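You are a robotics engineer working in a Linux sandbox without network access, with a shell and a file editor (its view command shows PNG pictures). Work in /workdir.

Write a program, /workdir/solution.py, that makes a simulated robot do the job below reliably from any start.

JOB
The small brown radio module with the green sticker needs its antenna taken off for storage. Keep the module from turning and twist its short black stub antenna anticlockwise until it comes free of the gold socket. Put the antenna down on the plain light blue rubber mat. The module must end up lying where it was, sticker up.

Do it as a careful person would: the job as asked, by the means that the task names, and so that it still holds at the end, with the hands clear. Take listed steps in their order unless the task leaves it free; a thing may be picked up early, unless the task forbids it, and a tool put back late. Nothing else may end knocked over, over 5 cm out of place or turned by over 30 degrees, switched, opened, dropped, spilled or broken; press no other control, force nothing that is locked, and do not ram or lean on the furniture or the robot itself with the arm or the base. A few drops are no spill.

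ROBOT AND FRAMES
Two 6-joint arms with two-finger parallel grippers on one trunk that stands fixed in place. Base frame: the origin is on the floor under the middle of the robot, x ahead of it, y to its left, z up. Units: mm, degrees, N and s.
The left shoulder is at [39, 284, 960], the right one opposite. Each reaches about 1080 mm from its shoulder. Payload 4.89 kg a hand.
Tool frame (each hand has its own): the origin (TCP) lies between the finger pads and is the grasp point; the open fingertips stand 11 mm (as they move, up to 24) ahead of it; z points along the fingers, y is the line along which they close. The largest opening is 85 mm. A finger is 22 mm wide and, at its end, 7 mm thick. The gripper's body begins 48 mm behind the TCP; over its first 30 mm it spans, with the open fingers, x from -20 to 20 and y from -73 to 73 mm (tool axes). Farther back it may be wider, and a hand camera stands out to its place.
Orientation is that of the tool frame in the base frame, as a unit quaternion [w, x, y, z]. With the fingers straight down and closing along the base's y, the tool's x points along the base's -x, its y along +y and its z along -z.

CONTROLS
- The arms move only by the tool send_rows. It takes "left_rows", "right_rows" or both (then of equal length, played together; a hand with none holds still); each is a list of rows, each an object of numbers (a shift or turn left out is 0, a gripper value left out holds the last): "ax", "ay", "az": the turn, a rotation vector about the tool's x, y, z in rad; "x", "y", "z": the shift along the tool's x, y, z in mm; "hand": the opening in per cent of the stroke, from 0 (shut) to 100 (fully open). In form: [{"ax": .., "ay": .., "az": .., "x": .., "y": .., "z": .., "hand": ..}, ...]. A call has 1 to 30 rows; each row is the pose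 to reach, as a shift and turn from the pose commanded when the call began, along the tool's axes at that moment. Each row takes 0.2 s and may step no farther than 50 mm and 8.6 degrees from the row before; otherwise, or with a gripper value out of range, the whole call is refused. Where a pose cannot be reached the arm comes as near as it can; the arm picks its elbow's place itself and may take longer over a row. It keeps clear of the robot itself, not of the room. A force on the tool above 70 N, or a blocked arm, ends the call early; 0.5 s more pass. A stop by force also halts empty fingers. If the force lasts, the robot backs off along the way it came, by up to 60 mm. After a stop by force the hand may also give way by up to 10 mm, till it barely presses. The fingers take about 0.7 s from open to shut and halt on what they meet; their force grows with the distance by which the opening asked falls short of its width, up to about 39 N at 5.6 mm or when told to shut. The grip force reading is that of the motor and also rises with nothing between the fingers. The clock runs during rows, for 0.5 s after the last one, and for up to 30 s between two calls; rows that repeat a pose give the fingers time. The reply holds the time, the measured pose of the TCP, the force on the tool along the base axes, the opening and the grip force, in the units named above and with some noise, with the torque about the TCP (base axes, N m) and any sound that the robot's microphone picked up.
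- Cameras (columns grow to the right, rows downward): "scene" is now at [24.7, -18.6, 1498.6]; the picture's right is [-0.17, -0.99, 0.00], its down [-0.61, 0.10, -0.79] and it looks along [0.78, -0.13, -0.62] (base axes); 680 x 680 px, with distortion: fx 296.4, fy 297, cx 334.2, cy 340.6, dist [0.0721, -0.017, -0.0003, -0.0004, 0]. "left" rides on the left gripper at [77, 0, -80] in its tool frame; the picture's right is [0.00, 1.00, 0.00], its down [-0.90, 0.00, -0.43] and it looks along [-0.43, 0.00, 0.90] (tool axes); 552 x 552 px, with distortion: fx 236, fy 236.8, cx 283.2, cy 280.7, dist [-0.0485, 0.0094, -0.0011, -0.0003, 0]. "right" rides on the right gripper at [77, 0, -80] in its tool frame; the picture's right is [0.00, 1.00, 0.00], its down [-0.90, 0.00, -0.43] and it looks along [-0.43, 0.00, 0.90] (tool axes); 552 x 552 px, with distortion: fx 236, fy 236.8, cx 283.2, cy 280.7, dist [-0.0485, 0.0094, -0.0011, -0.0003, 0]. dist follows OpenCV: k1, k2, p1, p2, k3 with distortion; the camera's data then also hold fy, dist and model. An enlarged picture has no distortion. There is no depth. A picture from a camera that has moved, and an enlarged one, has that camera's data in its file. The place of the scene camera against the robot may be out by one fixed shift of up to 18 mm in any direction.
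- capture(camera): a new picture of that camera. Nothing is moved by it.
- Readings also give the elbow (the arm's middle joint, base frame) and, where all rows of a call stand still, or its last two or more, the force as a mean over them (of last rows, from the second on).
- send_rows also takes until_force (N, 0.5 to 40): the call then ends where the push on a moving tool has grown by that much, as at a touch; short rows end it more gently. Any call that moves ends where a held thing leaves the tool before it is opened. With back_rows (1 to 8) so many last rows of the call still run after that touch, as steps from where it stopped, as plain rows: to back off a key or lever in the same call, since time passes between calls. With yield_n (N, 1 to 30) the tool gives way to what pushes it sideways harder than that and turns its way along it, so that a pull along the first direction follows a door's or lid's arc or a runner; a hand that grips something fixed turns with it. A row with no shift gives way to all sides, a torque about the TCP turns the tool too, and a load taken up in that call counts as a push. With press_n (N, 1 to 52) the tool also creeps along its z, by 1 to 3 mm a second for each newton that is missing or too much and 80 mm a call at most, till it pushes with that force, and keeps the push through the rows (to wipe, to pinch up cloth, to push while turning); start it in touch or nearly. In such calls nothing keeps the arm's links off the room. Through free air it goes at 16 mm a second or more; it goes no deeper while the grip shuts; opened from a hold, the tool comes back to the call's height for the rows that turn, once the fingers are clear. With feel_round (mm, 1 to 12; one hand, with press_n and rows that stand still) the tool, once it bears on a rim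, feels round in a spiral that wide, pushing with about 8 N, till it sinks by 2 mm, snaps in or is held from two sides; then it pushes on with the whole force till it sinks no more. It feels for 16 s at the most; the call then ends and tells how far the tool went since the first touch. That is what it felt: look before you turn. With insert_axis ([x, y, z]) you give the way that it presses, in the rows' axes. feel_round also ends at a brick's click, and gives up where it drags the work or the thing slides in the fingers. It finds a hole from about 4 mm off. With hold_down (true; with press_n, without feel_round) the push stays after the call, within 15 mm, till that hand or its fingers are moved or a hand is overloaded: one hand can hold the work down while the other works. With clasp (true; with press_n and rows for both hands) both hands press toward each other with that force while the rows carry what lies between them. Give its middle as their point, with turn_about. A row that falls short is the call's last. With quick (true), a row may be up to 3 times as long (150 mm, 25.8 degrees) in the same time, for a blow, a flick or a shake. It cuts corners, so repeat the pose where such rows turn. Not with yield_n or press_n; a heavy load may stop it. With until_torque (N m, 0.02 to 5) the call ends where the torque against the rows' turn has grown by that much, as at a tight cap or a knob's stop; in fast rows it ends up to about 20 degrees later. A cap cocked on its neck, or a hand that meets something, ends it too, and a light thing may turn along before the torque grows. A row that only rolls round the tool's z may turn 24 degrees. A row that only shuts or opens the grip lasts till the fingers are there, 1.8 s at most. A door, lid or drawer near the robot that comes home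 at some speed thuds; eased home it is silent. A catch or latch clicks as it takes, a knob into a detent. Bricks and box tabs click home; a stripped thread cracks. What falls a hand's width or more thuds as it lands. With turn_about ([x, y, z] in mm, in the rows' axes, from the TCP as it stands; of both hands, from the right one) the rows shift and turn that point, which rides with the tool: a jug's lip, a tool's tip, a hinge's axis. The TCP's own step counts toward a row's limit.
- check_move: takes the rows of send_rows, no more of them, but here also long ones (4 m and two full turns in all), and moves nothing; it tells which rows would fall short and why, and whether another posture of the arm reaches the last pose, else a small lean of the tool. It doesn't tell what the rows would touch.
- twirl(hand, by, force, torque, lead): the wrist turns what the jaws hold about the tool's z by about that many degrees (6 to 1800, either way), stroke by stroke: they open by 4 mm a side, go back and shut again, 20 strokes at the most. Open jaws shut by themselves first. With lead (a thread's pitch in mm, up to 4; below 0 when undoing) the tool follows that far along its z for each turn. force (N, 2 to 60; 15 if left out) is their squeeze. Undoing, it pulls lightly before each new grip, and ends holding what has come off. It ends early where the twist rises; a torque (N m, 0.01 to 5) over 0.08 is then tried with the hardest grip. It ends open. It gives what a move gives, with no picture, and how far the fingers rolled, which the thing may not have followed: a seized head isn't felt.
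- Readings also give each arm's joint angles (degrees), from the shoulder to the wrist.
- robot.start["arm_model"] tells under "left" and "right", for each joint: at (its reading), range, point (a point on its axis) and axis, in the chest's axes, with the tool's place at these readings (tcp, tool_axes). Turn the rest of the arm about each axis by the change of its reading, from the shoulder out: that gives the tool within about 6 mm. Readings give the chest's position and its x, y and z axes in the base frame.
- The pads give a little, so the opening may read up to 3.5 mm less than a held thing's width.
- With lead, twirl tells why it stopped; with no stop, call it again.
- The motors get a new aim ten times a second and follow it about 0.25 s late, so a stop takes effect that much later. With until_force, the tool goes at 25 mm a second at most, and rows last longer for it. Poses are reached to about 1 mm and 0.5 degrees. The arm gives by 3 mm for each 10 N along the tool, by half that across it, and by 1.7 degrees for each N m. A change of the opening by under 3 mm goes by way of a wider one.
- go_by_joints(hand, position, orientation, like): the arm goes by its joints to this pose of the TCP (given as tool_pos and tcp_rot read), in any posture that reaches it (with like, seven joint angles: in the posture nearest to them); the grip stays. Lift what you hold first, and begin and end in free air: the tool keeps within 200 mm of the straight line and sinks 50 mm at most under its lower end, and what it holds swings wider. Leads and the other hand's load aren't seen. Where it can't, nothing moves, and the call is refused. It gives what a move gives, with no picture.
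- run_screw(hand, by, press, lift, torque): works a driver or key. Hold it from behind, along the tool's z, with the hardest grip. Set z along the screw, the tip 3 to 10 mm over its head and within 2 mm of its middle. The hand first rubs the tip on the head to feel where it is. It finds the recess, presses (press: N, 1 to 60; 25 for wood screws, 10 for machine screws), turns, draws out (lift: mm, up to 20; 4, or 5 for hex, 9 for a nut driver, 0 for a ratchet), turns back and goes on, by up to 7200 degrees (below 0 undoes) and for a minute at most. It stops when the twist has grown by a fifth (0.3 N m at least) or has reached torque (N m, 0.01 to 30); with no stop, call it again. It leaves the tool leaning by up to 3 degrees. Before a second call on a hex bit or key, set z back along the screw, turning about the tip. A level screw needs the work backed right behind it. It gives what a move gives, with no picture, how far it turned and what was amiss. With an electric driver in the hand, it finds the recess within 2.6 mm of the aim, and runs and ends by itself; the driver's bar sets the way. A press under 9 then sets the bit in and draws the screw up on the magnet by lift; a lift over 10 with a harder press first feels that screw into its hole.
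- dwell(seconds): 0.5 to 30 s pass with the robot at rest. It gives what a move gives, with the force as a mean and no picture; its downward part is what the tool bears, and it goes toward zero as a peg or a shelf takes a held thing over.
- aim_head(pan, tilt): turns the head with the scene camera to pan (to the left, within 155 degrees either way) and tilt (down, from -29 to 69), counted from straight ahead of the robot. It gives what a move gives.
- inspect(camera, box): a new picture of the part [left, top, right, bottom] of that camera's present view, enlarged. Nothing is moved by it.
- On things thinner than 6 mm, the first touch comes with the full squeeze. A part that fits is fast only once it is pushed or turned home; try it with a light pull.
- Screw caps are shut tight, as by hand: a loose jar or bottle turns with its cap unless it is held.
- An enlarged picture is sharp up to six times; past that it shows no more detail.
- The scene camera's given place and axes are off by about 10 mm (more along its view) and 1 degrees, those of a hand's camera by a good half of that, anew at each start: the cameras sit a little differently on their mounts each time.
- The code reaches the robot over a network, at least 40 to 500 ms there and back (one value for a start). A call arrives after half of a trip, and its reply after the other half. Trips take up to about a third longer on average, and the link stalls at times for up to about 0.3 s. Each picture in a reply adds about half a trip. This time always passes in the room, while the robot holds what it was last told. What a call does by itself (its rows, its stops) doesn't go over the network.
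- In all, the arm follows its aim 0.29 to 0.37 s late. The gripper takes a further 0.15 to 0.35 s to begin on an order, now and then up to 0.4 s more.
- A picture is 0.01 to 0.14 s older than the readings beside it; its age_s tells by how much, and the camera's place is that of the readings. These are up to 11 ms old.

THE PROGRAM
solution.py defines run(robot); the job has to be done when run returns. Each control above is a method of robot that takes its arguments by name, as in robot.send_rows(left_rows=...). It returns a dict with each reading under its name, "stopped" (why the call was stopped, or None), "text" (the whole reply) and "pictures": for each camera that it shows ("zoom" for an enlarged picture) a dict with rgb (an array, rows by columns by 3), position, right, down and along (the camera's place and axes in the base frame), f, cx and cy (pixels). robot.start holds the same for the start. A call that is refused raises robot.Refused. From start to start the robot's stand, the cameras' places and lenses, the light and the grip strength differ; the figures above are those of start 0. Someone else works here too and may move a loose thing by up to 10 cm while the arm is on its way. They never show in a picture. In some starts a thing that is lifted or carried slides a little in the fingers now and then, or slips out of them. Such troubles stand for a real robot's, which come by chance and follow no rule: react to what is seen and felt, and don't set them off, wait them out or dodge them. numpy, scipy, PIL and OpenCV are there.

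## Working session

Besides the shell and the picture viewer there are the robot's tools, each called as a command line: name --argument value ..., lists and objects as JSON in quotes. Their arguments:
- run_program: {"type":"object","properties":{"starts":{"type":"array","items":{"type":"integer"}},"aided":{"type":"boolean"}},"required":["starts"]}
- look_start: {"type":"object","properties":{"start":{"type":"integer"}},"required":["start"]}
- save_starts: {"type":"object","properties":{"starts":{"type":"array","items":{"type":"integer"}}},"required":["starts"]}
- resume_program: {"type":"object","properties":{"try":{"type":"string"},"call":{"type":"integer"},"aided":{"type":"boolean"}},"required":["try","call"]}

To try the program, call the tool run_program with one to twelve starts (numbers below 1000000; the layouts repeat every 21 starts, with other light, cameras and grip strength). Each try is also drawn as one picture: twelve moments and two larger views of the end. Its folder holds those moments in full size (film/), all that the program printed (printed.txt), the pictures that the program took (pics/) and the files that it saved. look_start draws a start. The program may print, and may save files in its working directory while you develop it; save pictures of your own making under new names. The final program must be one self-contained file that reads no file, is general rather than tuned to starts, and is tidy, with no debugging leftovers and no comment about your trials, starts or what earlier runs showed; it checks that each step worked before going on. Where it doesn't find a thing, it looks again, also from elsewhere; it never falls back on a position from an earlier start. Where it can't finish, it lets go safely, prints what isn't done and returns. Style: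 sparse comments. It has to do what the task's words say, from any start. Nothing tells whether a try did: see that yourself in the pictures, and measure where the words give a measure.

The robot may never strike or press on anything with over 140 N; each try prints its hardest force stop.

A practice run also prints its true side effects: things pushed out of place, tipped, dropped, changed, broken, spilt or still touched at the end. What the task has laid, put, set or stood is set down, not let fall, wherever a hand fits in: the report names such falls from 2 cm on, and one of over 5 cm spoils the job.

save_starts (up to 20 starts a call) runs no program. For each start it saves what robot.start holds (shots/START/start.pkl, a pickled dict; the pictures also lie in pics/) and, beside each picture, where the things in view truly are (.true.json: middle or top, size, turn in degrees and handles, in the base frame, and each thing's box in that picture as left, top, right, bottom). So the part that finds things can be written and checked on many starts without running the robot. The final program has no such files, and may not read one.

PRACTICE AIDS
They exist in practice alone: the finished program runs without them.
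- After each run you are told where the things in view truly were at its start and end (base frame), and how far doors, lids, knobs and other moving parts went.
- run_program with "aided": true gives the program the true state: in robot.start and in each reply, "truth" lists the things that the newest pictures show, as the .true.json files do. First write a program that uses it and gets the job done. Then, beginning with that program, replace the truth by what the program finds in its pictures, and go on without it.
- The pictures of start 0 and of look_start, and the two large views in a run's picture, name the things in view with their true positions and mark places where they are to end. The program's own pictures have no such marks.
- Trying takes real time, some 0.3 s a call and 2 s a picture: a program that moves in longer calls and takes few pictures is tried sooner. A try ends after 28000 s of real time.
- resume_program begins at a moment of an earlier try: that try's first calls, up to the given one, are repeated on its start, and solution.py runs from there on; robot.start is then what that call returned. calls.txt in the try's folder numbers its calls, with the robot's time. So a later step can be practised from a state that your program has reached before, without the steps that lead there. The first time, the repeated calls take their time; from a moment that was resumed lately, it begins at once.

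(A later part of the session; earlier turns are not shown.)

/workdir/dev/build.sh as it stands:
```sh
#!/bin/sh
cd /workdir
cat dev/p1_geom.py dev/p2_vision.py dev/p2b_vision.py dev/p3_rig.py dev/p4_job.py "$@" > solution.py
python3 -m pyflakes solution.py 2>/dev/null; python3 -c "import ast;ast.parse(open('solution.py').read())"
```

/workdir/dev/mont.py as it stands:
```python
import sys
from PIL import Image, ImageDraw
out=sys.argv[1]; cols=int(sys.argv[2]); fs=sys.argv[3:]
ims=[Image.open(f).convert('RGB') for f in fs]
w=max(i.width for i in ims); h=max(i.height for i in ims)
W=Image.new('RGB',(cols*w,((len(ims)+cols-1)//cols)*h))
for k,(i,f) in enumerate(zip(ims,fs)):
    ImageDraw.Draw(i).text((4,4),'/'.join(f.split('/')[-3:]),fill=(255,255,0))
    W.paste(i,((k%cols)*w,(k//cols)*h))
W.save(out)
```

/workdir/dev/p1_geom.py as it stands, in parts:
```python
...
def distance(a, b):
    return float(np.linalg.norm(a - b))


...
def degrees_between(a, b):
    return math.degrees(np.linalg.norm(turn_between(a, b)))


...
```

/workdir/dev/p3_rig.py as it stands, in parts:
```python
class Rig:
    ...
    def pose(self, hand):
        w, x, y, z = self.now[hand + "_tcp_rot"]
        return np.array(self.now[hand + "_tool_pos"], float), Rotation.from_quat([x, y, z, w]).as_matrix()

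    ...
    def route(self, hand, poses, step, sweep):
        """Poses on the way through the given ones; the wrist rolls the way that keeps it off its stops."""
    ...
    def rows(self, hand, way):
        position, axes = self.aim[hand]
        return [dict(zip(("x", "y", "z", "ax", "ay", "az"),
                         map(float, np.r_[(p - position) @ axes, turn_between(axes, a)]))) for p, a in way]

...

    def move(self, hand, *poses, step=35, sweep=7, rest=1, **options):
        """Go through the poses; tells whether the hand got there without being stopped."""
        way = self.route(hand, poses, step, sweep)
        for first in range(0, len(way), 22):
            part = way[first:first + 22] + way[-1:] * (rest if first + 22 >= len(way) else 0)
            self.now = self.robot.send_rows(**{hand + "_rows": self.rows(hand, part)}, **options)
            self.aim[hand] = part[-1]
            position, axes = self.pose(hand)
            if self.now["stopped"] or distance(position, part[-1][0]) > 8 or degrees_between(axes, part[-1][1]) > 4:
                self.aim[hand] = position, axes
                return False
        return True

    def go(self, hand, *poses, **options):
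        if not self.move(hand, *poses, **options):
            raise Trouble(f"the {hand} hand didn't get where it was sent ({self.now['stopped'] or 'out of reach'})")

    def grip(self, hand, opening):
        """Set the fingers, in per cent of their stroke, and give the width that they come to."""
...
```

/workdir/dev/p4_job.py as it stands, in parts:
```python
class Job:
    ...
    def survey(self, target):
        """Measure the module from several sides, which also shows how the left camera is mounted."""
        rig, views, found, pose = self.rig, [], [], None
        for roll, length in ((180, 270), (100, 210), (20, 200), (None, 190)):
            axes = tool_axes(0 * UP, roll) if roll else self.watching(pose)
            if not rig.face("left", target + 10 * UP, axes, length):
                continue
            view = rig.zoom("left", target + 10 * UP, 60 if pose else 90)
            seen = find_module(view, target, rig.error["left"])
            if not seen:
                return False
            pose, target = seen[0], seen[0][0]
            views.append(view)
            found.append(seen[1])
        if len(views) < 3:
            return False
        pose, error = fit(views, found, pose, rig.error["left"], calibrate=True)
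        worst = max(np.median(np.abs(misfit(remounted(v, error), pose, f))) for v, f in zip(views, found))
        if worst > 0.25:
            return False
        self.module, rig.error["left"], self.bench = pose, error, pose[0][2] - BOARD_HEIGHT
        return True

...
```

run_program --starts '[0,1,2]'

```text
start 0: the program crashed; ended at 201 s after 113 calls; force stops 0; side effects: none; picture: runs/015_start0/film.png
truly, at the start (base frame, mm): radio module middle [791.0, 80.0, 805.0], turned 0.0 degrees; stub antenna middle [807.0, 71.0, 832.0], turned 0.0 degrees; blue repair board middle [790.0, -400.0, 801.0], turned -90.0 degrees; flux pen middle [876.0, -186.0, 806.0], turned -88.0 degrees; coin cell marked C middle [915.0, 428.0, 802.0], turned 30.0 degrees
truly, at the end (base frame, mm): radio module middle [791.0, 80.0, 805.0], turned 0.0 degrees; stub antenna middle [807.0, 71.0, 832.0], turned 0.0 degrees; flux brush middle [931.0, -54.0, 806.0], turned -10.0 degrees; dark red radio development board middle [1048.0, 204.0, 808.0], turned 2.0 degrees; alcohol dispenser middle [1040.0, -35.0, 842.0], turned -90.0 degrees; mini USB plug middle [1046.0, 274.0, 811.0], turned -178.0 degrees; flux pen middle [876.0, -186.0, 806.0], turned -88.0 degrees; blue heat mat middle [950.0, -185.0, 801.0], turned -90.0 degrees; red computer serial wire middle [1124.0, 245.0, 806.0]; white computer serial wire middle [1126.0, 245.0, 806.0]; yellow computer serial wire middle [1127.0, 245.0, 807.0]; blue computer board middle [1153.0, 199.0, 815.0], turned 1.0 degrees; black USB lead middle [1096.0, 355.0, 818.0]; black USB-A plug middle [1151.0, 260.0, 821.0], turned -179.0 degrees; coin cell marked A middle [915.0, 500.0, 802.0], turned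 30.0 degrees; black USB lead middle [1149.0, 311.0, 815.0]
10s search_mat ; 33s survey True; ( (0.3, 0.2)) <stop right [740.8  78.2 883.6] stopped in row 5 (right hand): the force on the tool changed by as muc w 47.4> 48s pinch False; 75s survey True; 75s survey_anew True; ( (0.3, 0.3)) <stop right [743.7  78.1 871.5] stopped in row 7 (right hand): the force on the tool changed by as muc w 47.4> 90s pinch False; 117s survey True; 117s survey_anew True; ( (0.2, 0.2)) <stop right [740.4  78.4 881.6] stopped in row 5 (right hand): the force on the tool changed by as muc w 47.0> 131s pinch False; 158s survey True; 158s survey_anew True; ( (0.6, 0.5)) <stop right [744.1  80.6 871.6] stopped in row 7 (right hand): the force on the tool changed by as muc w 47.3> 173s pinch False; 200s survey True; 200s survey_anew True; Traceback (most recent call last):
  File "<frozen runpy>", line 203, in _run_module_as_main
  File "<frozen runpy>", line 88, in _run_code
  File "solution.py", line 784, in run
    _run(robot)
    ~~~~^^^^^^^
  File "solution.py", line 748, in run
    job.work()
    ~~~~~~~~^^
  File "solution.py", line 737, in work
    self.hold_module()
    ~~~~~~~~~~~~~~~~^^
  File "solution.py", line 545, in hold_module
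    raise Trouble("the module couldn't be held")
<run_path>.Trouble: the module couldn't be held

start 1: the program crashed; ended at 42 s after 29 calls; force stops 0; side effects: none; picture: runs/015_start1/film.png
truly, at the start (base frame, mm): radio module middle [741.0, 180.0, 805.0], turned 0.0 degrees; stub antenna middle [757.0, 171.0, 832.0], turned 0.0 degrees; blue repair board middle [740.0, -300.0, 801.0], turned -90.0 degrees; flux pen middle [826.0, -86.0, 806.0], turned -88.0 degrees; coin cell marked C middle [865.0, 528.0, 802.0], turned 30.0 degrees; dark red radio development board middle [998.0, 304.0, 808.0], turned 2.0 degrees; mini USB plug middle [996.0, 374.0, 811.0], turned -178.0 degrees; coin cell marked B middle [853.0, 564.0, 802.0], turned 30.0 degrees; soldering iron cord middle [957.0, -253.0, 807.0]; purple pasted board middle [915.0, -410.0, 801.0], turned -78.0 degrees; blue heat mat middle [900.0, -85.0, 801.0], turned -90.0 degrees; flux brush middle [881.0, 46.0, 806.0], turned -10.0 degrees; coin cell marked A middle [865.0, 600.0, 802.0], turned 30.0 degrees; alcohol dispenser middle [990.0, 65.0, 842.0], turned -90.0 degrees; three-wire serial plug middle [1077.0, 272.0, 816.0], turned 91.0 degrees; black USB lead middle [1047.0, 455.0, 818.0]
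truly, at the end (base frame, mm): radio module middle [741.0, 180.0, 805.0], turned 0.0 degrees; stub antenna middle [757.0, 171.0, 832.0], turned 0.0 degrees; flux brush middle [881.0, 46.0, 806.0], turned -10.0 degrees; dark red radio development board middle [998.0, 304.0, 808.0], turned 2.0 degrees; alcohol dispenser middle [990.0, 65.0, 842.0], turned -90.0 degrees; mini USB plug middle [996.0, 374.0, 811.0], turned -178.0 degrees; flux pen middle [826.0, -86.0, 806.0], turned -88.0 degrees; coin cell marked C middle [865.0, 528.0, 802.0], turned 30.0 degrees; three-wire serial plug middle [1077.0, 272.0, 816.0], turned 91.0 degrees; blue heat mat middle [900.0, -85.0, 801.0], turned -90.0 degrees; red computer serial wire middle [1074.0, 345.0, 806.0]; white computer serial wire middle [1076.0, 345.0, 806.0]; yellow computer serial wire middle [1077.0, 345.0, 807.0]; coin cell marked B middle [853.0, 564.0, 802.0], turned 30.0 degrees; blue computer board middle [1103.0, 299.0, 815.0], turned 1.0 degrees; black USB lead middle [1047.0, 455.0, 818.0]
truly, parts that move: TARE key slides from 0 (shut) to 2 (open) mm: -0 at the start, -0 to -0 on the way, -0 at the end
8s search_mat ; 25s survey True; ( (0.5, 0.3)) <stop right [687.4 178.1 892.6] stopped in row 3 (right hand): the force on the tool changed by as muc w 47.7> 38s pinch False; <stop right [ 443.8 -516.2 1108.3] None w 47.1> Traceback (most recent call last):
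  File "<frozen runpy>", line 203, in _run_module_as_main
  File "<frozen runpy>", line 88, in _run_code
  File "solution.py", line 784, in run
    _run(robot)
    ~~~~^^^^^^^
  File "solution.py", line 748, in run
    job.work()
    ~~~~~~~~^^
  File "solution.py", line 737, in work
    self.hold_module()
    ~~~~~~~~~~~~~~~~^^
  File "solution.py", line 541, in hold_module
    self.rig.stand_aside("right")
    ~~~~~~~~~~~~~~~~~~~~^^^^^^^^^
  File "solution.py", line 408, in stand_aside
    self.go(hand, (back, axes), (np.array([450, 520 * SIDE[hand], BENCH_GUESS + 300]), tool_axes(0 * UP, 180)), step=45)
    ~~~~~~~^^^^^^^^^^^^^^^^^^^^^^^^^^^^^^^^^^^^^^^^^^^^^^^^^^^^^^^^^^^^^^^^^^^^^^^^^^^^^^^^^^^^^^^^^^^^^^^^^^^^^^^^^^^^^
  File "solution.py", line 365, in go
    raise Trouble(f"the {hand} hand didn't get where it was sent ({self.now['stopped'] or 'out of reach'})")
<run_path>.Trouble: the right hand didn't get where it was sent (out of reach)

start 2: the program crashed; ended at 44 s after 29 calls; force stops 0; side effects: none; picture: runs/015_start2/film.png
truly, at the start (base frame, mm): radio module middle [791.0, 130.0, 805.0], turned 0.0 degrees; blue repair board middle [790.0, -350.0, 801.0], turned -90.0 degrees; stub antenna middle [807.0, 121.0, 832.0], turned 0.0 degrees; flux pen middle [876.0, -135.0, 806.0], turned -88.0 degrees; purple pasted board middle [965.0, -460.0, 801.0], turned -78.0 degrees; soldering iron cord middle [1008.0, -303.0, 807.0]; blue heat mat middle [950.0, -135.0, 801.0], turned -90.0 degrees; TARE key middle [911.0, -653.0, 822.0], slid to -0.0 (shut 0.0, open 2.0); solder reel middle [1045.0, -445.0, 813.0], turned -70.0 degrees; parts scale middle [965.0, -615.0, 811.0], turned -90.0 degrees
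truly, at the end (base frame, mm): radio module middle [791.0, 130.0, 805.0], turned 0.0 degrees; stub antenna middle [807.0, 121.0, 832.0], turned 0.0 degrees; flux brush middle [931.0, -3.0, 806.0], turned -10.0 degrees; dark red radio development board middle [1048.0, 255.0, 808.0], turned 2.0 degrees; alcohol dispenser middle [1040.0, 15.0, 842.0], turned -90.0 degrees; mini USB plug middle [1046.0, 324.0, 811.0], turned -178.0 degrees; flux pen middle [876.0, -135.0, 806.0], turned -88.0 degrees; blue heat mat middle [950.0, -135.0, 801.0], turned -90.0 degrees; red computer serial wire middle [1124.0, 295.0, 806.0]; coin cell marked B middle [903.0, 514.0, 802.0], turned 30.0 degrees; white computer serial wire middle [1126.0, 295.0, 806.0]; yellow computer serial wire middle [1127.0, 295.0, 807.0]; blue computer board middle [1153.0, 249.0, 815.0], turned 1.0 degrees; black USB lead middle [1096.0, 406.0, 818.0]; black USB-A plug middle [1151.0, 310.0, 821.0], turned -179.0 degrees; coin cell marked A middle [915.0, 550.0, 802.0], turned 30.0 degrees
truly, parts that move: TARE key slides from 0 (shut) to 2 (open) mm: -0 at the start, -0 to -0 on the way, -0 at the end
8s search_mat ; 26s survey True; ( (0.3, 0.1)) <stop right [737.  129.9 889.7] stopped in row 3 (right hand): the force on the tool changed by as muc w 47.1> 39s pinch False; <stop right [ 444.8 -514.4 1113. ] None w 47.1> Traceback (most recent call last):
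  File "<frozen runpy>", line 203, in _run_module_as_main
  File "<frozen runpy>", line 88, in _run_code
  File "solution.py", line 784, in run
    _run(robot)
    ~~~~^^^^^^^
  File "solution.py", line 748, in run
    job.work()
    ~~~~~~~~^^
  File "solution.py", line 737, in work
    self.hold_module()
    ~~~~~~~~~~~~~~~~^^
  File "solution.py", line 541, in hold_module
    self.rig.stand_aside("right")
    ~~~~~~~~~~~~~~~~~~~~^^^^^^^^^
  File "solution.py", line 408, in stand_aside
    self.go(hand, (back, axes), (np.array([450, 520 * SIDE[hand], BENCH_GUESS + 300]), tool_axes(0 * UP, 180)), step=45)
    ~~~~~~~^^^^^^^^^^^^^^^^^^^^^^^^^^^^^^^^^^^^^^^^^^^^^^^^^^^^^^^^^^^^^^^^^^^^^^^^^^^^^^^^^^^^^^^^^^^^^^^^^^^^^^^^^^^^^
  File "solution.py", line 365, in go
    raise Trouble(f"the {hand} hand didn't get where it was sent ({self.now['stopped'] or 'out of reach'})")
<run_path>.Trouble: the right hand didn't get where it was sent (out of reach)
```

```bash
cd /workdir && ls runs/015_start1/pics runs/015_start1/film; python3 dev/mont.py /tmp/m.png 3 $(ls runs/015_start1/pics/*zoom.png | tail -2) $(ls runs/015_start1/film/*.png | sed -n '8,11p')
```

```text
runs/015_start1/film:
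00_0s.png
01_5s.png
02_5s.png
03_7s.png
04_9s.png
05_17s.png
06_17s.png
07_25s.png
08_33s.png
09_42s.png
10_42s.png
11_42s.png

runs/015_start1/pics:
000_left.json
000_left.png
000_right.json
000_right.png
000_scene.json
000_scene.png
005_scene.json
005_scene.png
006_zoom.json
006_zoom.png
009_scene.json
009_scene.png
010_zoom.json
010_zoom.png
013_zoom.json
013_zoom.png
017_zoom.json
017_zoom.png
020_zoom.json
020_zoom.png
024_zoom.json
024_zoom.png
029_zoom.json
029_zoom.png
```

View /tmp/m.png

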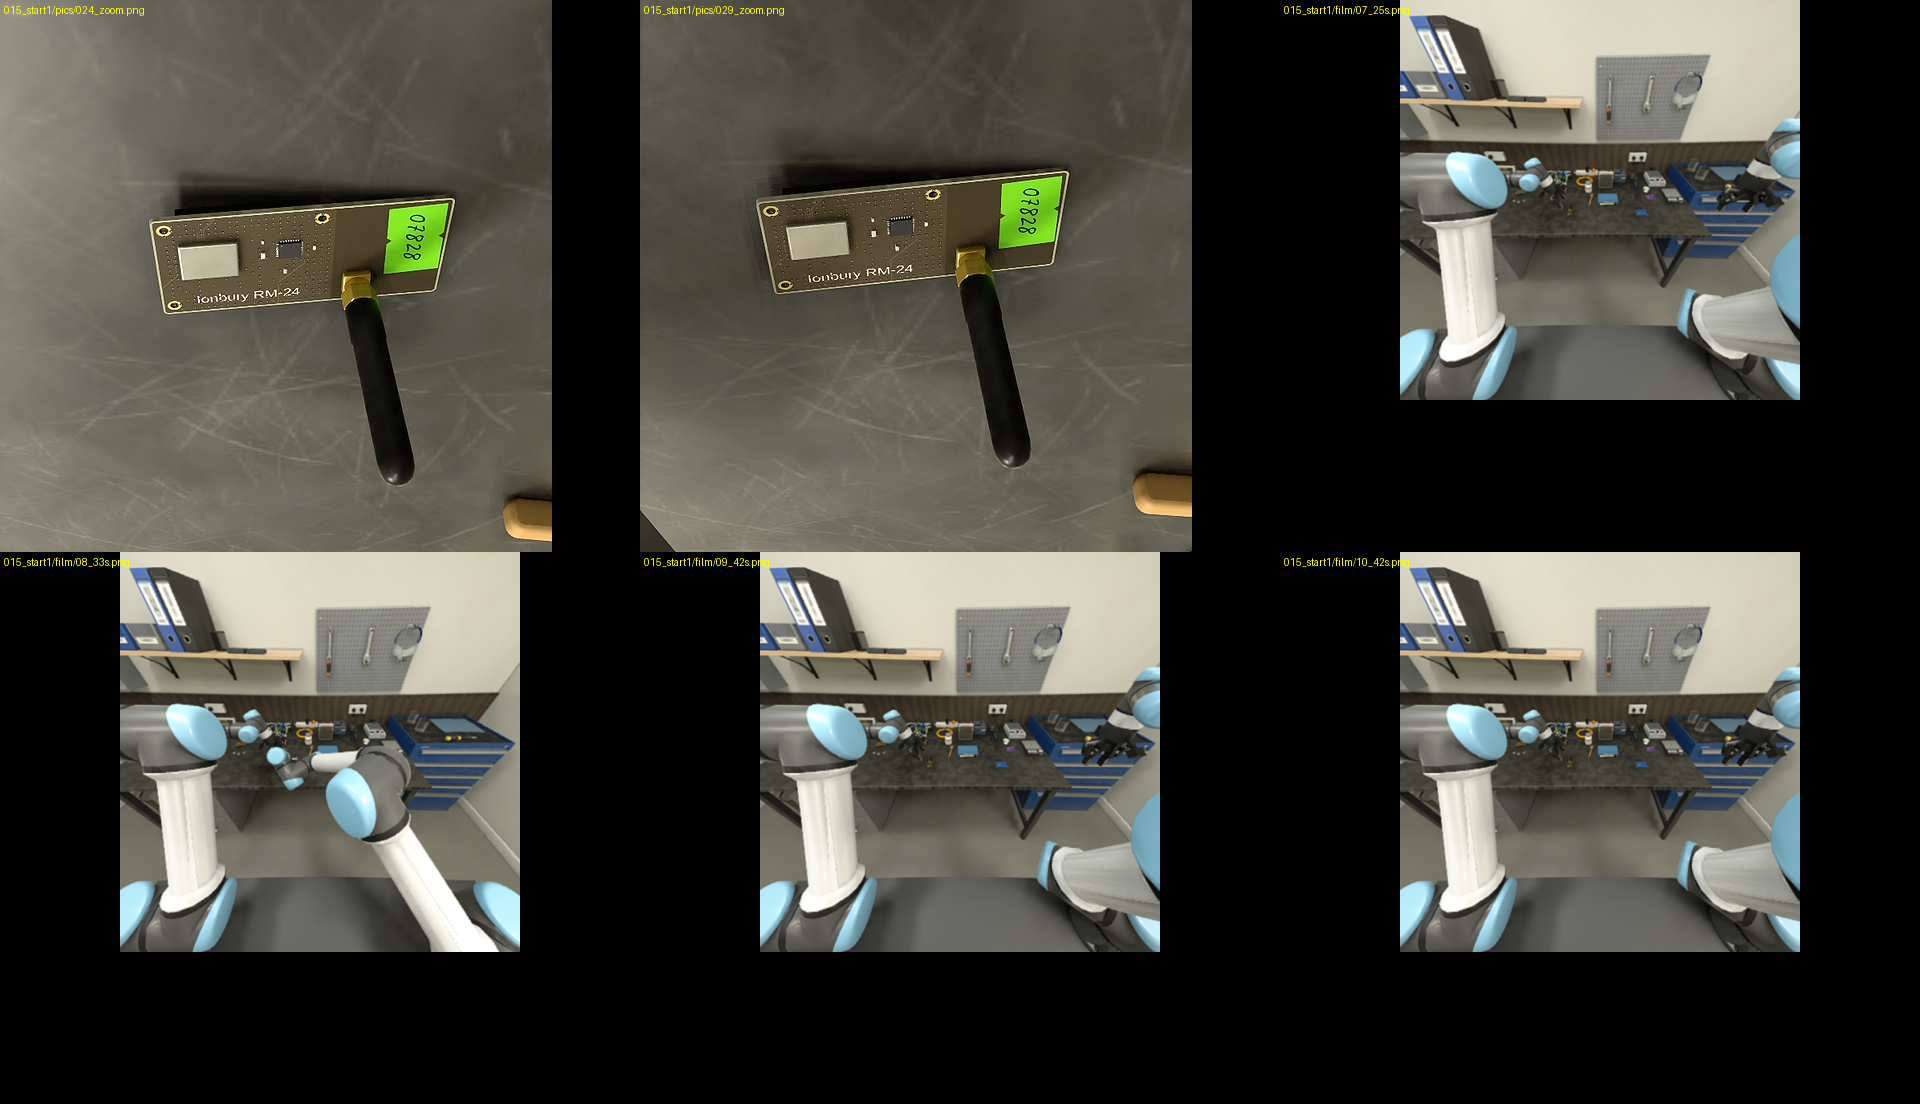

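```bash
cd /workdir && cat runs/015_start1/calls.txt | tail -8; cat > solution.py <<'EOF'
def run(robot):
    r = robot.start
    print(r['text'][:400])
    r = robot.dwell(seconds=1.0)
    print(r['text'])
EOF
```

```text
22 25.6 s check_move
23 27.5 s send_rows
24 32.8 s send_rows
25 32.9 s inspect
26 34.3 s send_rows
27 35.6 s send_rows
28 37.5 s send_rows
29 41.8 s send_rows
```

resume_program --try "015_start1" --call 26

```text
start 1: the program ran to its end; ended at 36 s after 1 calls; force stops 0; side effects: none; picture: runs/016_start1/film.png
truly, at the start (base frame, mm): radio module middle [741.0, 180.0, 805.0], turned 0.0 degrees; stub antenna middle [757.0, 171.0, 832.0], turned 0.0 degrees; blue repair board middle [740.0, -300.0, 801.0], turned -90.0 degrees; flux pen middle [826.0, -86.0, 806.0], turned -88.0 degrees; coin cell marked C middle [865.0, 528.0, 802.0], turned 30.0 degrees; dark red radio development board middle [998.0, 304.0, 808.0], turned 2.0 degrees; mini USB plug middle [996.0, 374.0, 811.0], turned -178.0 degrees; coin cell marked B middle [853.0, 564.0, 802.0], turned 30.0 degrees; soldering iron cord middle [957.0, -253.0, 807.0]; purple pasted board middle [915.0, -410.0, 801.0], turned -78.0 degrees; blue heat mat middle [900.0, -85.0, 801.0], turned -90.0 degrees; flux brush middle [881.0, 46.0, 806.0], turned -10.0 degrees; coin cell marked A middle [865.0, 600.0, 802.0], turned 30.0 degrees; alcohol dispenser middle [990.0, 65.0, 842.0], turned -90.0 degrees; three-wire serial plug middle [1077.0, 272.0, 816.0], turned 91.0 degrees; black USB lead middle [1047.0, 455.0, 818.0]
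truly, at the end (base frame, mm): radio module middle [741.0, 180.0, 805.0], turned 0.0 degrees; stub antenna middle [757.0, 171.0, 832.0], turned 0.0 degrees; flux brush middle [881.0, 46.0, 806.0], turned -10.0 degrees; dark red radio development board middle [998.0, 304.0, 808.0], turned 2.0 degrees; alcohol dispenser middle [990.0, 65.0, 842.0], turned -90.0 degrees; flux pen middle [826.0, -86.0, 806.0], turned -88.0 degrees; mini USB plug middle [996.0, 374.0, 811.0], turned -178.0 degrees; coin cell marked C middle [865.0, 528.0, 802.0], turned 30.0 degrees; three-wire serial plug middle [1077.0, 272.0, 816.0], turned 91.0 degrees; blue heat mat middle [900.0, -85.0, 801.0], turned -90.0 degrees; red computer serial wire middle [1074.0, 345.0, 806.0]; white computer serial wire middle [1076.0, 345.0, 806.0]; yellow computer serial wire middle [1077.0, 345.0, 807.0]; coin cell marked B middle [853.0, 564.0, 802.0], turned 30.0 degrees; blue computer board middle [1103.0, 299.0, 815.0], turned 1.0 degrees; black USB lead middle [1047.0, 455.0, 818.0]
truly, parts that move: TARE key slides from 0 (shut) to 2 (open) mm: -0 at the start, -0 to -0 on the way, -0 at the end
time: 34.3
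left_tool_pos: [738.7, 224.0, 895.0]
left_tcp_rot: [0.151, 0.703, 0.679, -0.148]
left_wrist_force: [1.9, 2.9, -0.7]
left_wrist_torque: [0.01, -0.06, -0.12]
left_width: 85.2
left_finger_force: 0.0
left_joint angles: [-3.2, 33.4, 0.0, 86.7, 118.4, 65.7, -95.5]
left_elbow: [295.0, 427.8, 1312.1]
right_tool_pos: [687.3, 178.0, 892.6]
right_tcp_rot: [0.386, -0.008, 0.923, 0.009]
right_wrist_
time: 35.9
left_tool_pos: [739.0, 224.5, 895.2]
left_tcp_rot: [0.149, 0.703, 0.68, -0.149]
left_wrist_force: [3.8, 5.0, -0.7]
left_mean force: [2.54, 5.01, -0.79]
left_wrist_torque: [0.0, 0.06, -0.25]
left_width: 85.2
left_finger_force: 0.0
left_joint angles: [-3.2, 33.5, 0.0, 86.5, 118.1, 65.8, -95.5]
left_elbow: [295.0, 427.8, 1312.1]
right_tool_pos: [687.2, 178.3, 893.0]
right_tcp_rot: [0.383, -0.007, 0.924, 0.003]
right_wrist_force: [-2.9, -5.2, 0.6]
right_mean force: [-2.87, -5.25, 0.77]
right_wrist_torque: [0.02, -0.07, 0.12]
right_width: 47.5
right_finger_force: 0.0
right_joint angles: [42.3, 51.7, 0.0, 72.3, 161.0, 117.9, 31.9]
right_elbow: [302.3, -190.3, 1223.3]
chest position: [0.0, -0.1, 960.0]
chest axes: [[1.0, 0.0, 0.0], [0.0, 1.0, 0.0], [0.0, 0.0, 1.0]]
head pan, tilt: [0.0, 38.1]
```

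View /workdir/start0/pics/000_scene.png

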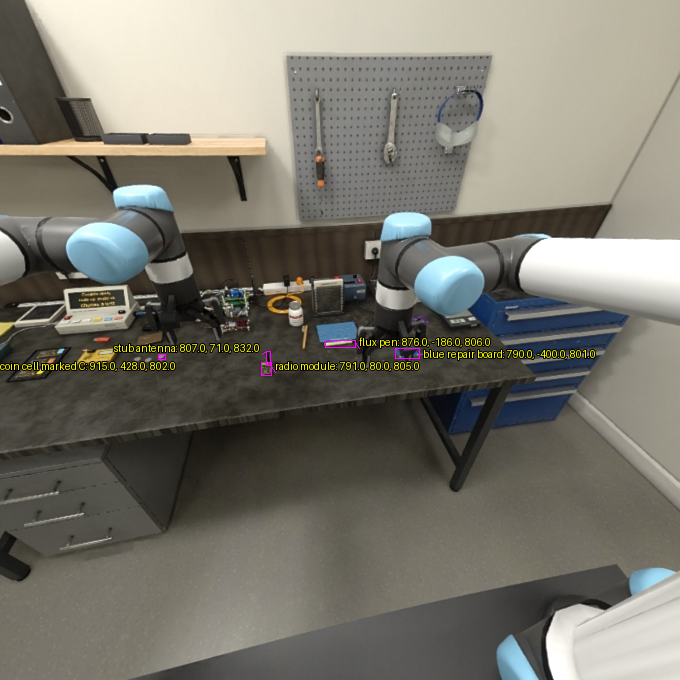

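```bash
cd /workdir && python3 - <<'EOF'
s=open('dev/p3_rig.py').read()
a=s.index('    def move('); b=s.index('    def go(')
s=s[:a]+'''    def move(self, hand, *poses, step=35, sweep=7, rest=1, **options):
        """Go through the poses; tells whether the hand got there without being stopped."""
        far = distance(self.aim[hand][0], poses[-1][0]) > 100
        way = self.route(hand, poses, step, sweep)
        for first in range(0, len(way), 22):
            part = way[first:first + 22] + way[-1:] * (rest if first + 22 >= len(way) else 0)
            self.now = self.robot.send_rows(**{hand + "_rows": self.rows(hand, part)}, **options)
            self.aim[hand] = part[-1]
            position, axes = self.pose(hand)
            if self.now["stopped"] or distance(position, part[-1][0]) > 35 or degrees_between(axes, part[-1][1]) > 5:
                self.aim[hand] = position, axes
                return False
        if far and distance(position, poses[-1][0]) > 1.8:  # rows are relative, so long ways drift
            self.aim[hand] = position, axes
            return self.move(hand, poses[-1], rest=rest)
        return True

'''+s[b:]
open('dev/p3_rig.py','w').write(s)
s=open('dev/p4_job.py').read()
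s=s.replace("(None, 190))","(None, 250))")
open('dev/p4_job.py','w').write(s)
EOF
dev/build.sh dev/debug_tail.py
```

```text
(no output)
```

run_program --starts '[0,1,2]'

```text
start 0: the program ran to its end; ended at 221 s after 107 calls; force stops 0; side effects: none; picture: runs/017_start0/film.png
truly, at the start (base frame, mm): radio module middle [791.0, 80.0, 805.0], turned 0.0 degrees; stub antenna middle [807.0, 71.0, 832.0], turned 0.0 degrees; blue repair board middle [790.0, -400.0, 801.0], turned -90.0 degrees; flux pen middle [876.0, -186.0, 806.0], turned -88.0 degrees; coin cell marked C middle [915.0, 428.0, 802.0], turned 30.0 degrees
truly, at the end (base frame, mm): radio module middle [792.0, 79.0, 805.0], turned 2.0 degrees
truly, parts that move: soldering station switch turns from -12 (shut) to 12 (open) degrees: -12 at the start, -12 to -12 on the way, -12 at the end; inner whip antenna turns from 0 (shut) to 90 (open) degrees: 87.9 at the start, 87.9 to 87.9 on the way, 87.9 at the end
13s search_mat ; 38s survey True; ( (0.2, 0.2)) <stop right [758.   77.4 822.8] stopped in row 8 (right hand): the force on the tool changed by as muc w 47.3> ( (0.2, 0.1)) ( (2.0, 3.6)) 59s pinch True; ( (1.5, 0.4)) 72s straddle_antenna (np.float64(8.84958057148593), 113.84958057148593); [ [-1.   0.2 -2.8] 5.8] [ [ 0.3  1.7 -0.2] 3.4] [ [-2.7 -0.3 -2.5] 5.1] [ [-0.8  1.4  0. ] 4.5] [ [-0.1 -0.3  0. ] 4.3] [ [-2.5 -0.6 -0.7] 4.8] [ [ 0.   0.  -0.1] 0.2] 169s unscrew ; 179s plan_laying (array([ 949.2, -176.9,  801.1]), -14.451428417510094); <stop left [ 931.3 -172.5  837.4] stopped in row 12 (left hand): the force on the tool changed by as muc w 8.0> 202s set_down True; 206s search_antenna (array([ 946.9, -177.5,  804.1]), array([ 1. , -0.2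,  0. ])); ( (1.9, 2.4)) 214s check_module ;

start 1: the program ran to its end; ended at 198 s after 128 calls; force stops 0; side effects: none; picture: runs/017_start1/film.png
truly, at the start (base frame, mm): radio module middle [741.0, 180.0, 805.0], turned 0.0 degrees; stub antenna middle [757.0, 171.0, 832.0], turned 0.0 degrees; blue repair board middle [740.0, -300.0, 801.0], turned -90.0 degrees; flux pen middle [826.0, -86.0, 806.0], turned -88.0 degrees; coin cell marked C middle [865.0, 528.0, 802.0], turned 30.0 degrees; dark red radio development board middle [998.0, 304.0, 808.0], turned 2.0 degrees; mini USB plug middle [996.0, 374.0, 811.0], turned -178.0 degrees; coin cell marked B middle [853.0, 564.0, 802.0], turned 30.0 degrees; soldering iron cord middle [957.0, -253.0, 807.0]; purple pasted board middle [915.0, -410.0, 801.0], turned -78.0 degrees; blue heat mat middle [900.0, -85.0, 801.0], turned -90.0 degrees; flux brush middle [881.0, 46.0, 806.0], turned -10.0 degrees; coin cell marked A middle [865.0, 600.0, 802.0], turned 30.0 degrees; alcohol dispenser middle [990.0, 65.0, 842.0], turned -90.0 degrees; three-wire serial plug middle [1077.0, 272.0, 816.0], turned 91.0 degrees; black USB lead middle [1047.0, 455.0, 818.0]
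truly, at the end (base frame, mm): radio module middle [742.0, 180.0, 805.0], turned 0.0 degrees
truly, parts that move: TARE key slides from 0 (shut) to 2 (open) mm: -0 at the start, -0 to -0 on the way, -0 at the end; fume fan switch turns from -12 (shut) to 12 (open) degrees: -12 at the start, -12 to -12 on the way, -12 at the end; soldering station switch turns from -12 (shut) to 12 (open) degrees: -12 at the start, -12 to -12 on the way, -12 at the end; iron heat knob turns from -120 (shut) to 120 (open) degrees: -0 at the start, -0 to -0 on the way, -0 at the end; inner whip antenna turns from 0 (shut) to 90 (open) degrees: 87.9 at the start, 87.9 to 87.9 on the way, 87.9 at the end
9s search_mat ; 26s survey True; ( (0.1, 0.1)) <stop right [710.7 180.2 823. ] stopped in row 9 (right hand): the force on the tool changed by as muc w 46.9> ( (0.2, 0.1)) ( (1.6, 1.6)) 45s pinch True; ( (2.1, 0.3)) 54s straddle_antenna (np.float64(5.453869399011502), 110.4538693990115); [ [ 1.8 -1.6  0.2] 3.2] [ [ 2.2  0.3 -0.1] 3.4] [ [ 0.1 -0.5 -0. ] 4.0] [ [ 0.  -0.1 -0.3] 3.8] [ [ 1.8 -0.6 -2.5] 5.6] [ [ 2.4  0.4 -2.9] 5.9] [ [ 0.9  0.2 -0.1] 0.3] 135s unscrew ; 144s plan_laying (array([945. , -87. , 801.1]), -9.807590990449729); 173s search_mat ; 173s plan_laying (array([899. , -90. , 801.1]), -11.294016756283128); <stop left [878.6 -86.1 837.7] stopped in row 11 (left hand): the force on the tool changed by as muc w 7.9> 183s set_down True; 187s search_antenna (array([894.3, -86.3, 804.1]), array([ 1. , -0.2,  0. ])); ( (1.2, 0.3)) 192s check_module ;

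start 2: the program ran to its end; ended at 213 s after 134 calls; force stops 0; side effects: none; picture: runs/017_start2/film.png
truly, at the start (base frame, mm): radio module middle [791.0, 130.0, 805.0], turned 0.0 degrees; blue repair board middle [790.0, -350.0, 801.0], turned -90.0 degrees; stub antenna middle [807.0, 121.0, 832.0], turned 0.0 degrees; flux pen middle [876.0, -135.0, 806.0], turned -88.0 degrees; purple pasted board middle [965.0, -460.0, 801.0], turned -78.0 degrees; soldering iron cord middle [1008.0, -303.0, 807.0]; blue heat mat middle [950.0, -135.0, 801.0], turned -90.0 degrees; TARE key middle [911.0, -653.0, 822.0], slid to -0.0 (shut 0.0, open 2.0); solder reel middle [1045.0, -445.0, 813.0], turned -70.0 degrees; parts scale middle [965.0, -615.0, 811.0], turned -90.0 degrees
truly, at the end (base frame, mm): radio module middle [791.0, 130.0, 805.0], turned 0.0 degrees
truly, parts that move: TARE key slides from 0 (shut) to 2 (open) mm: -0 at the start, -0 to -0 on the way, -0 at the end; soldering station switch turns from -12 (shut) to 12 (open) degrees: -12 at the start, -12 to -12 on the way, -12 at the end; fume fan switch turns from -12 (shut) to 12 (open) degrees: -12 at the start, -12 to -12 on the way, -12 at the end; iron heat knob turns from -120 (shut) to 120 (open) degrees: -0 at the start, -0 to -0 on the way, -0 at the end; inner whip antenna turns from 0 (shut) to 90 (open) degrees: 87.9 at the start, 87.9 to 87.9 on the way, 87.9 at the end
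11s search_mat ; 30s survey True; ( (0.4, 0.2)) <stop right [760.9 130.  822.8] stopped in row 10 (right hand): the force on the tool changed by as mu w 47.0> ( (0.3, 0.1)) ( (1.3, 0.4)) 50s pinch True; ( (1.8, 0.6)) 61s straddle_antenna (np.float64(4.755403076717855), 109.75540307671785); [ [ 2.3 -1.8 -0.1] 3.7] [ [ 2.2 -1.3 -1.7] 4.6] [ [ 4.1 -1.2 -2.6] 5.1] [ [ 3.4 -1.6 -0. ] 4.1] [ [ 1.5 -1.1 -2.4] 5.3] [ [ 2.7 -1.4  0. ] 3.8] [ [ 1.5 -0.1  0.2] -0.1] 146s unscrew ; 156s plan_laying (array([ 976.9, -128.8,  800.5]), -11.518398809208279); 188s search_mat ; 188s plan_laying (array([ 944.2, -146.8,  800.5]), -12.660695914054145); <stop left [ 926.2 -142.1  838. ] stopped in row 10 (left hand): the force on the tool changed by as muc w 8.2> 198s set_down True; 202s search_antenna (array([ 940.4, -144.2,  803.5]), array([ 1. , -0.2,  0. ])); ( (0.9, 0.2)) 207s check_module ;
```

View /workdir/runs/017_start1/film.png

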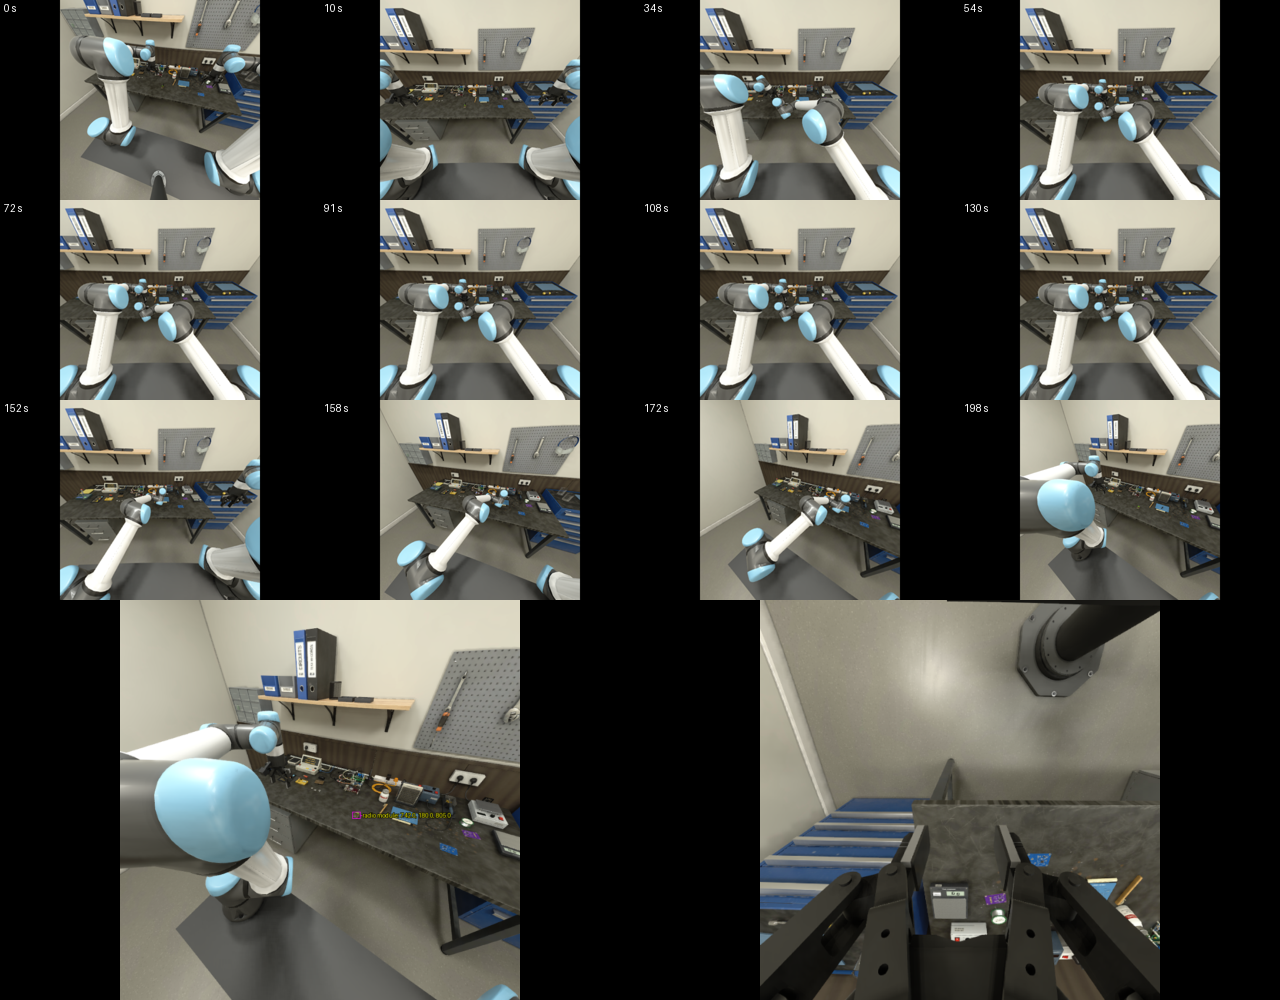

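```bash
cd /workdir && cp solution.py dev/sol_v1_debug.py; ls runs/017_start1/pics | grep png | tr '\n' ' '; python3 dev/mont.py /tmp/m.png 3 $(ls runs/017_start1/pics/*left.png | tail -2) $(ls runs/017_start2/pics/*left.png | tail -2 | head -1) $(ls runs/017_start1/pics/*zoom.png | tail -2) $(ls runs/017_start0/pics/*zoom.png | tail -2 | head -1)
```

```text
000_left.png 000_right.png 000_scene.png 006_scene.png 007_zoom.png 010_scene.png 011_zoom.png 014_zoom.png 018_zoom.png 021_zoom.png 025_zoom.png 031_zoom.png 036_zoom.png 038_zoom.png 043_zoom.png 110_left.png 112_scene.png 113_zoom.png 115_scene.png 116_zoom.png 118_scene.png 119_zoom.png 121_scene.png 122_zoom.png 124_scene.png 125_zoom.png 129_right.png 132_right.png 138_left.png 147_zoom.png 151_zoom.png 
```

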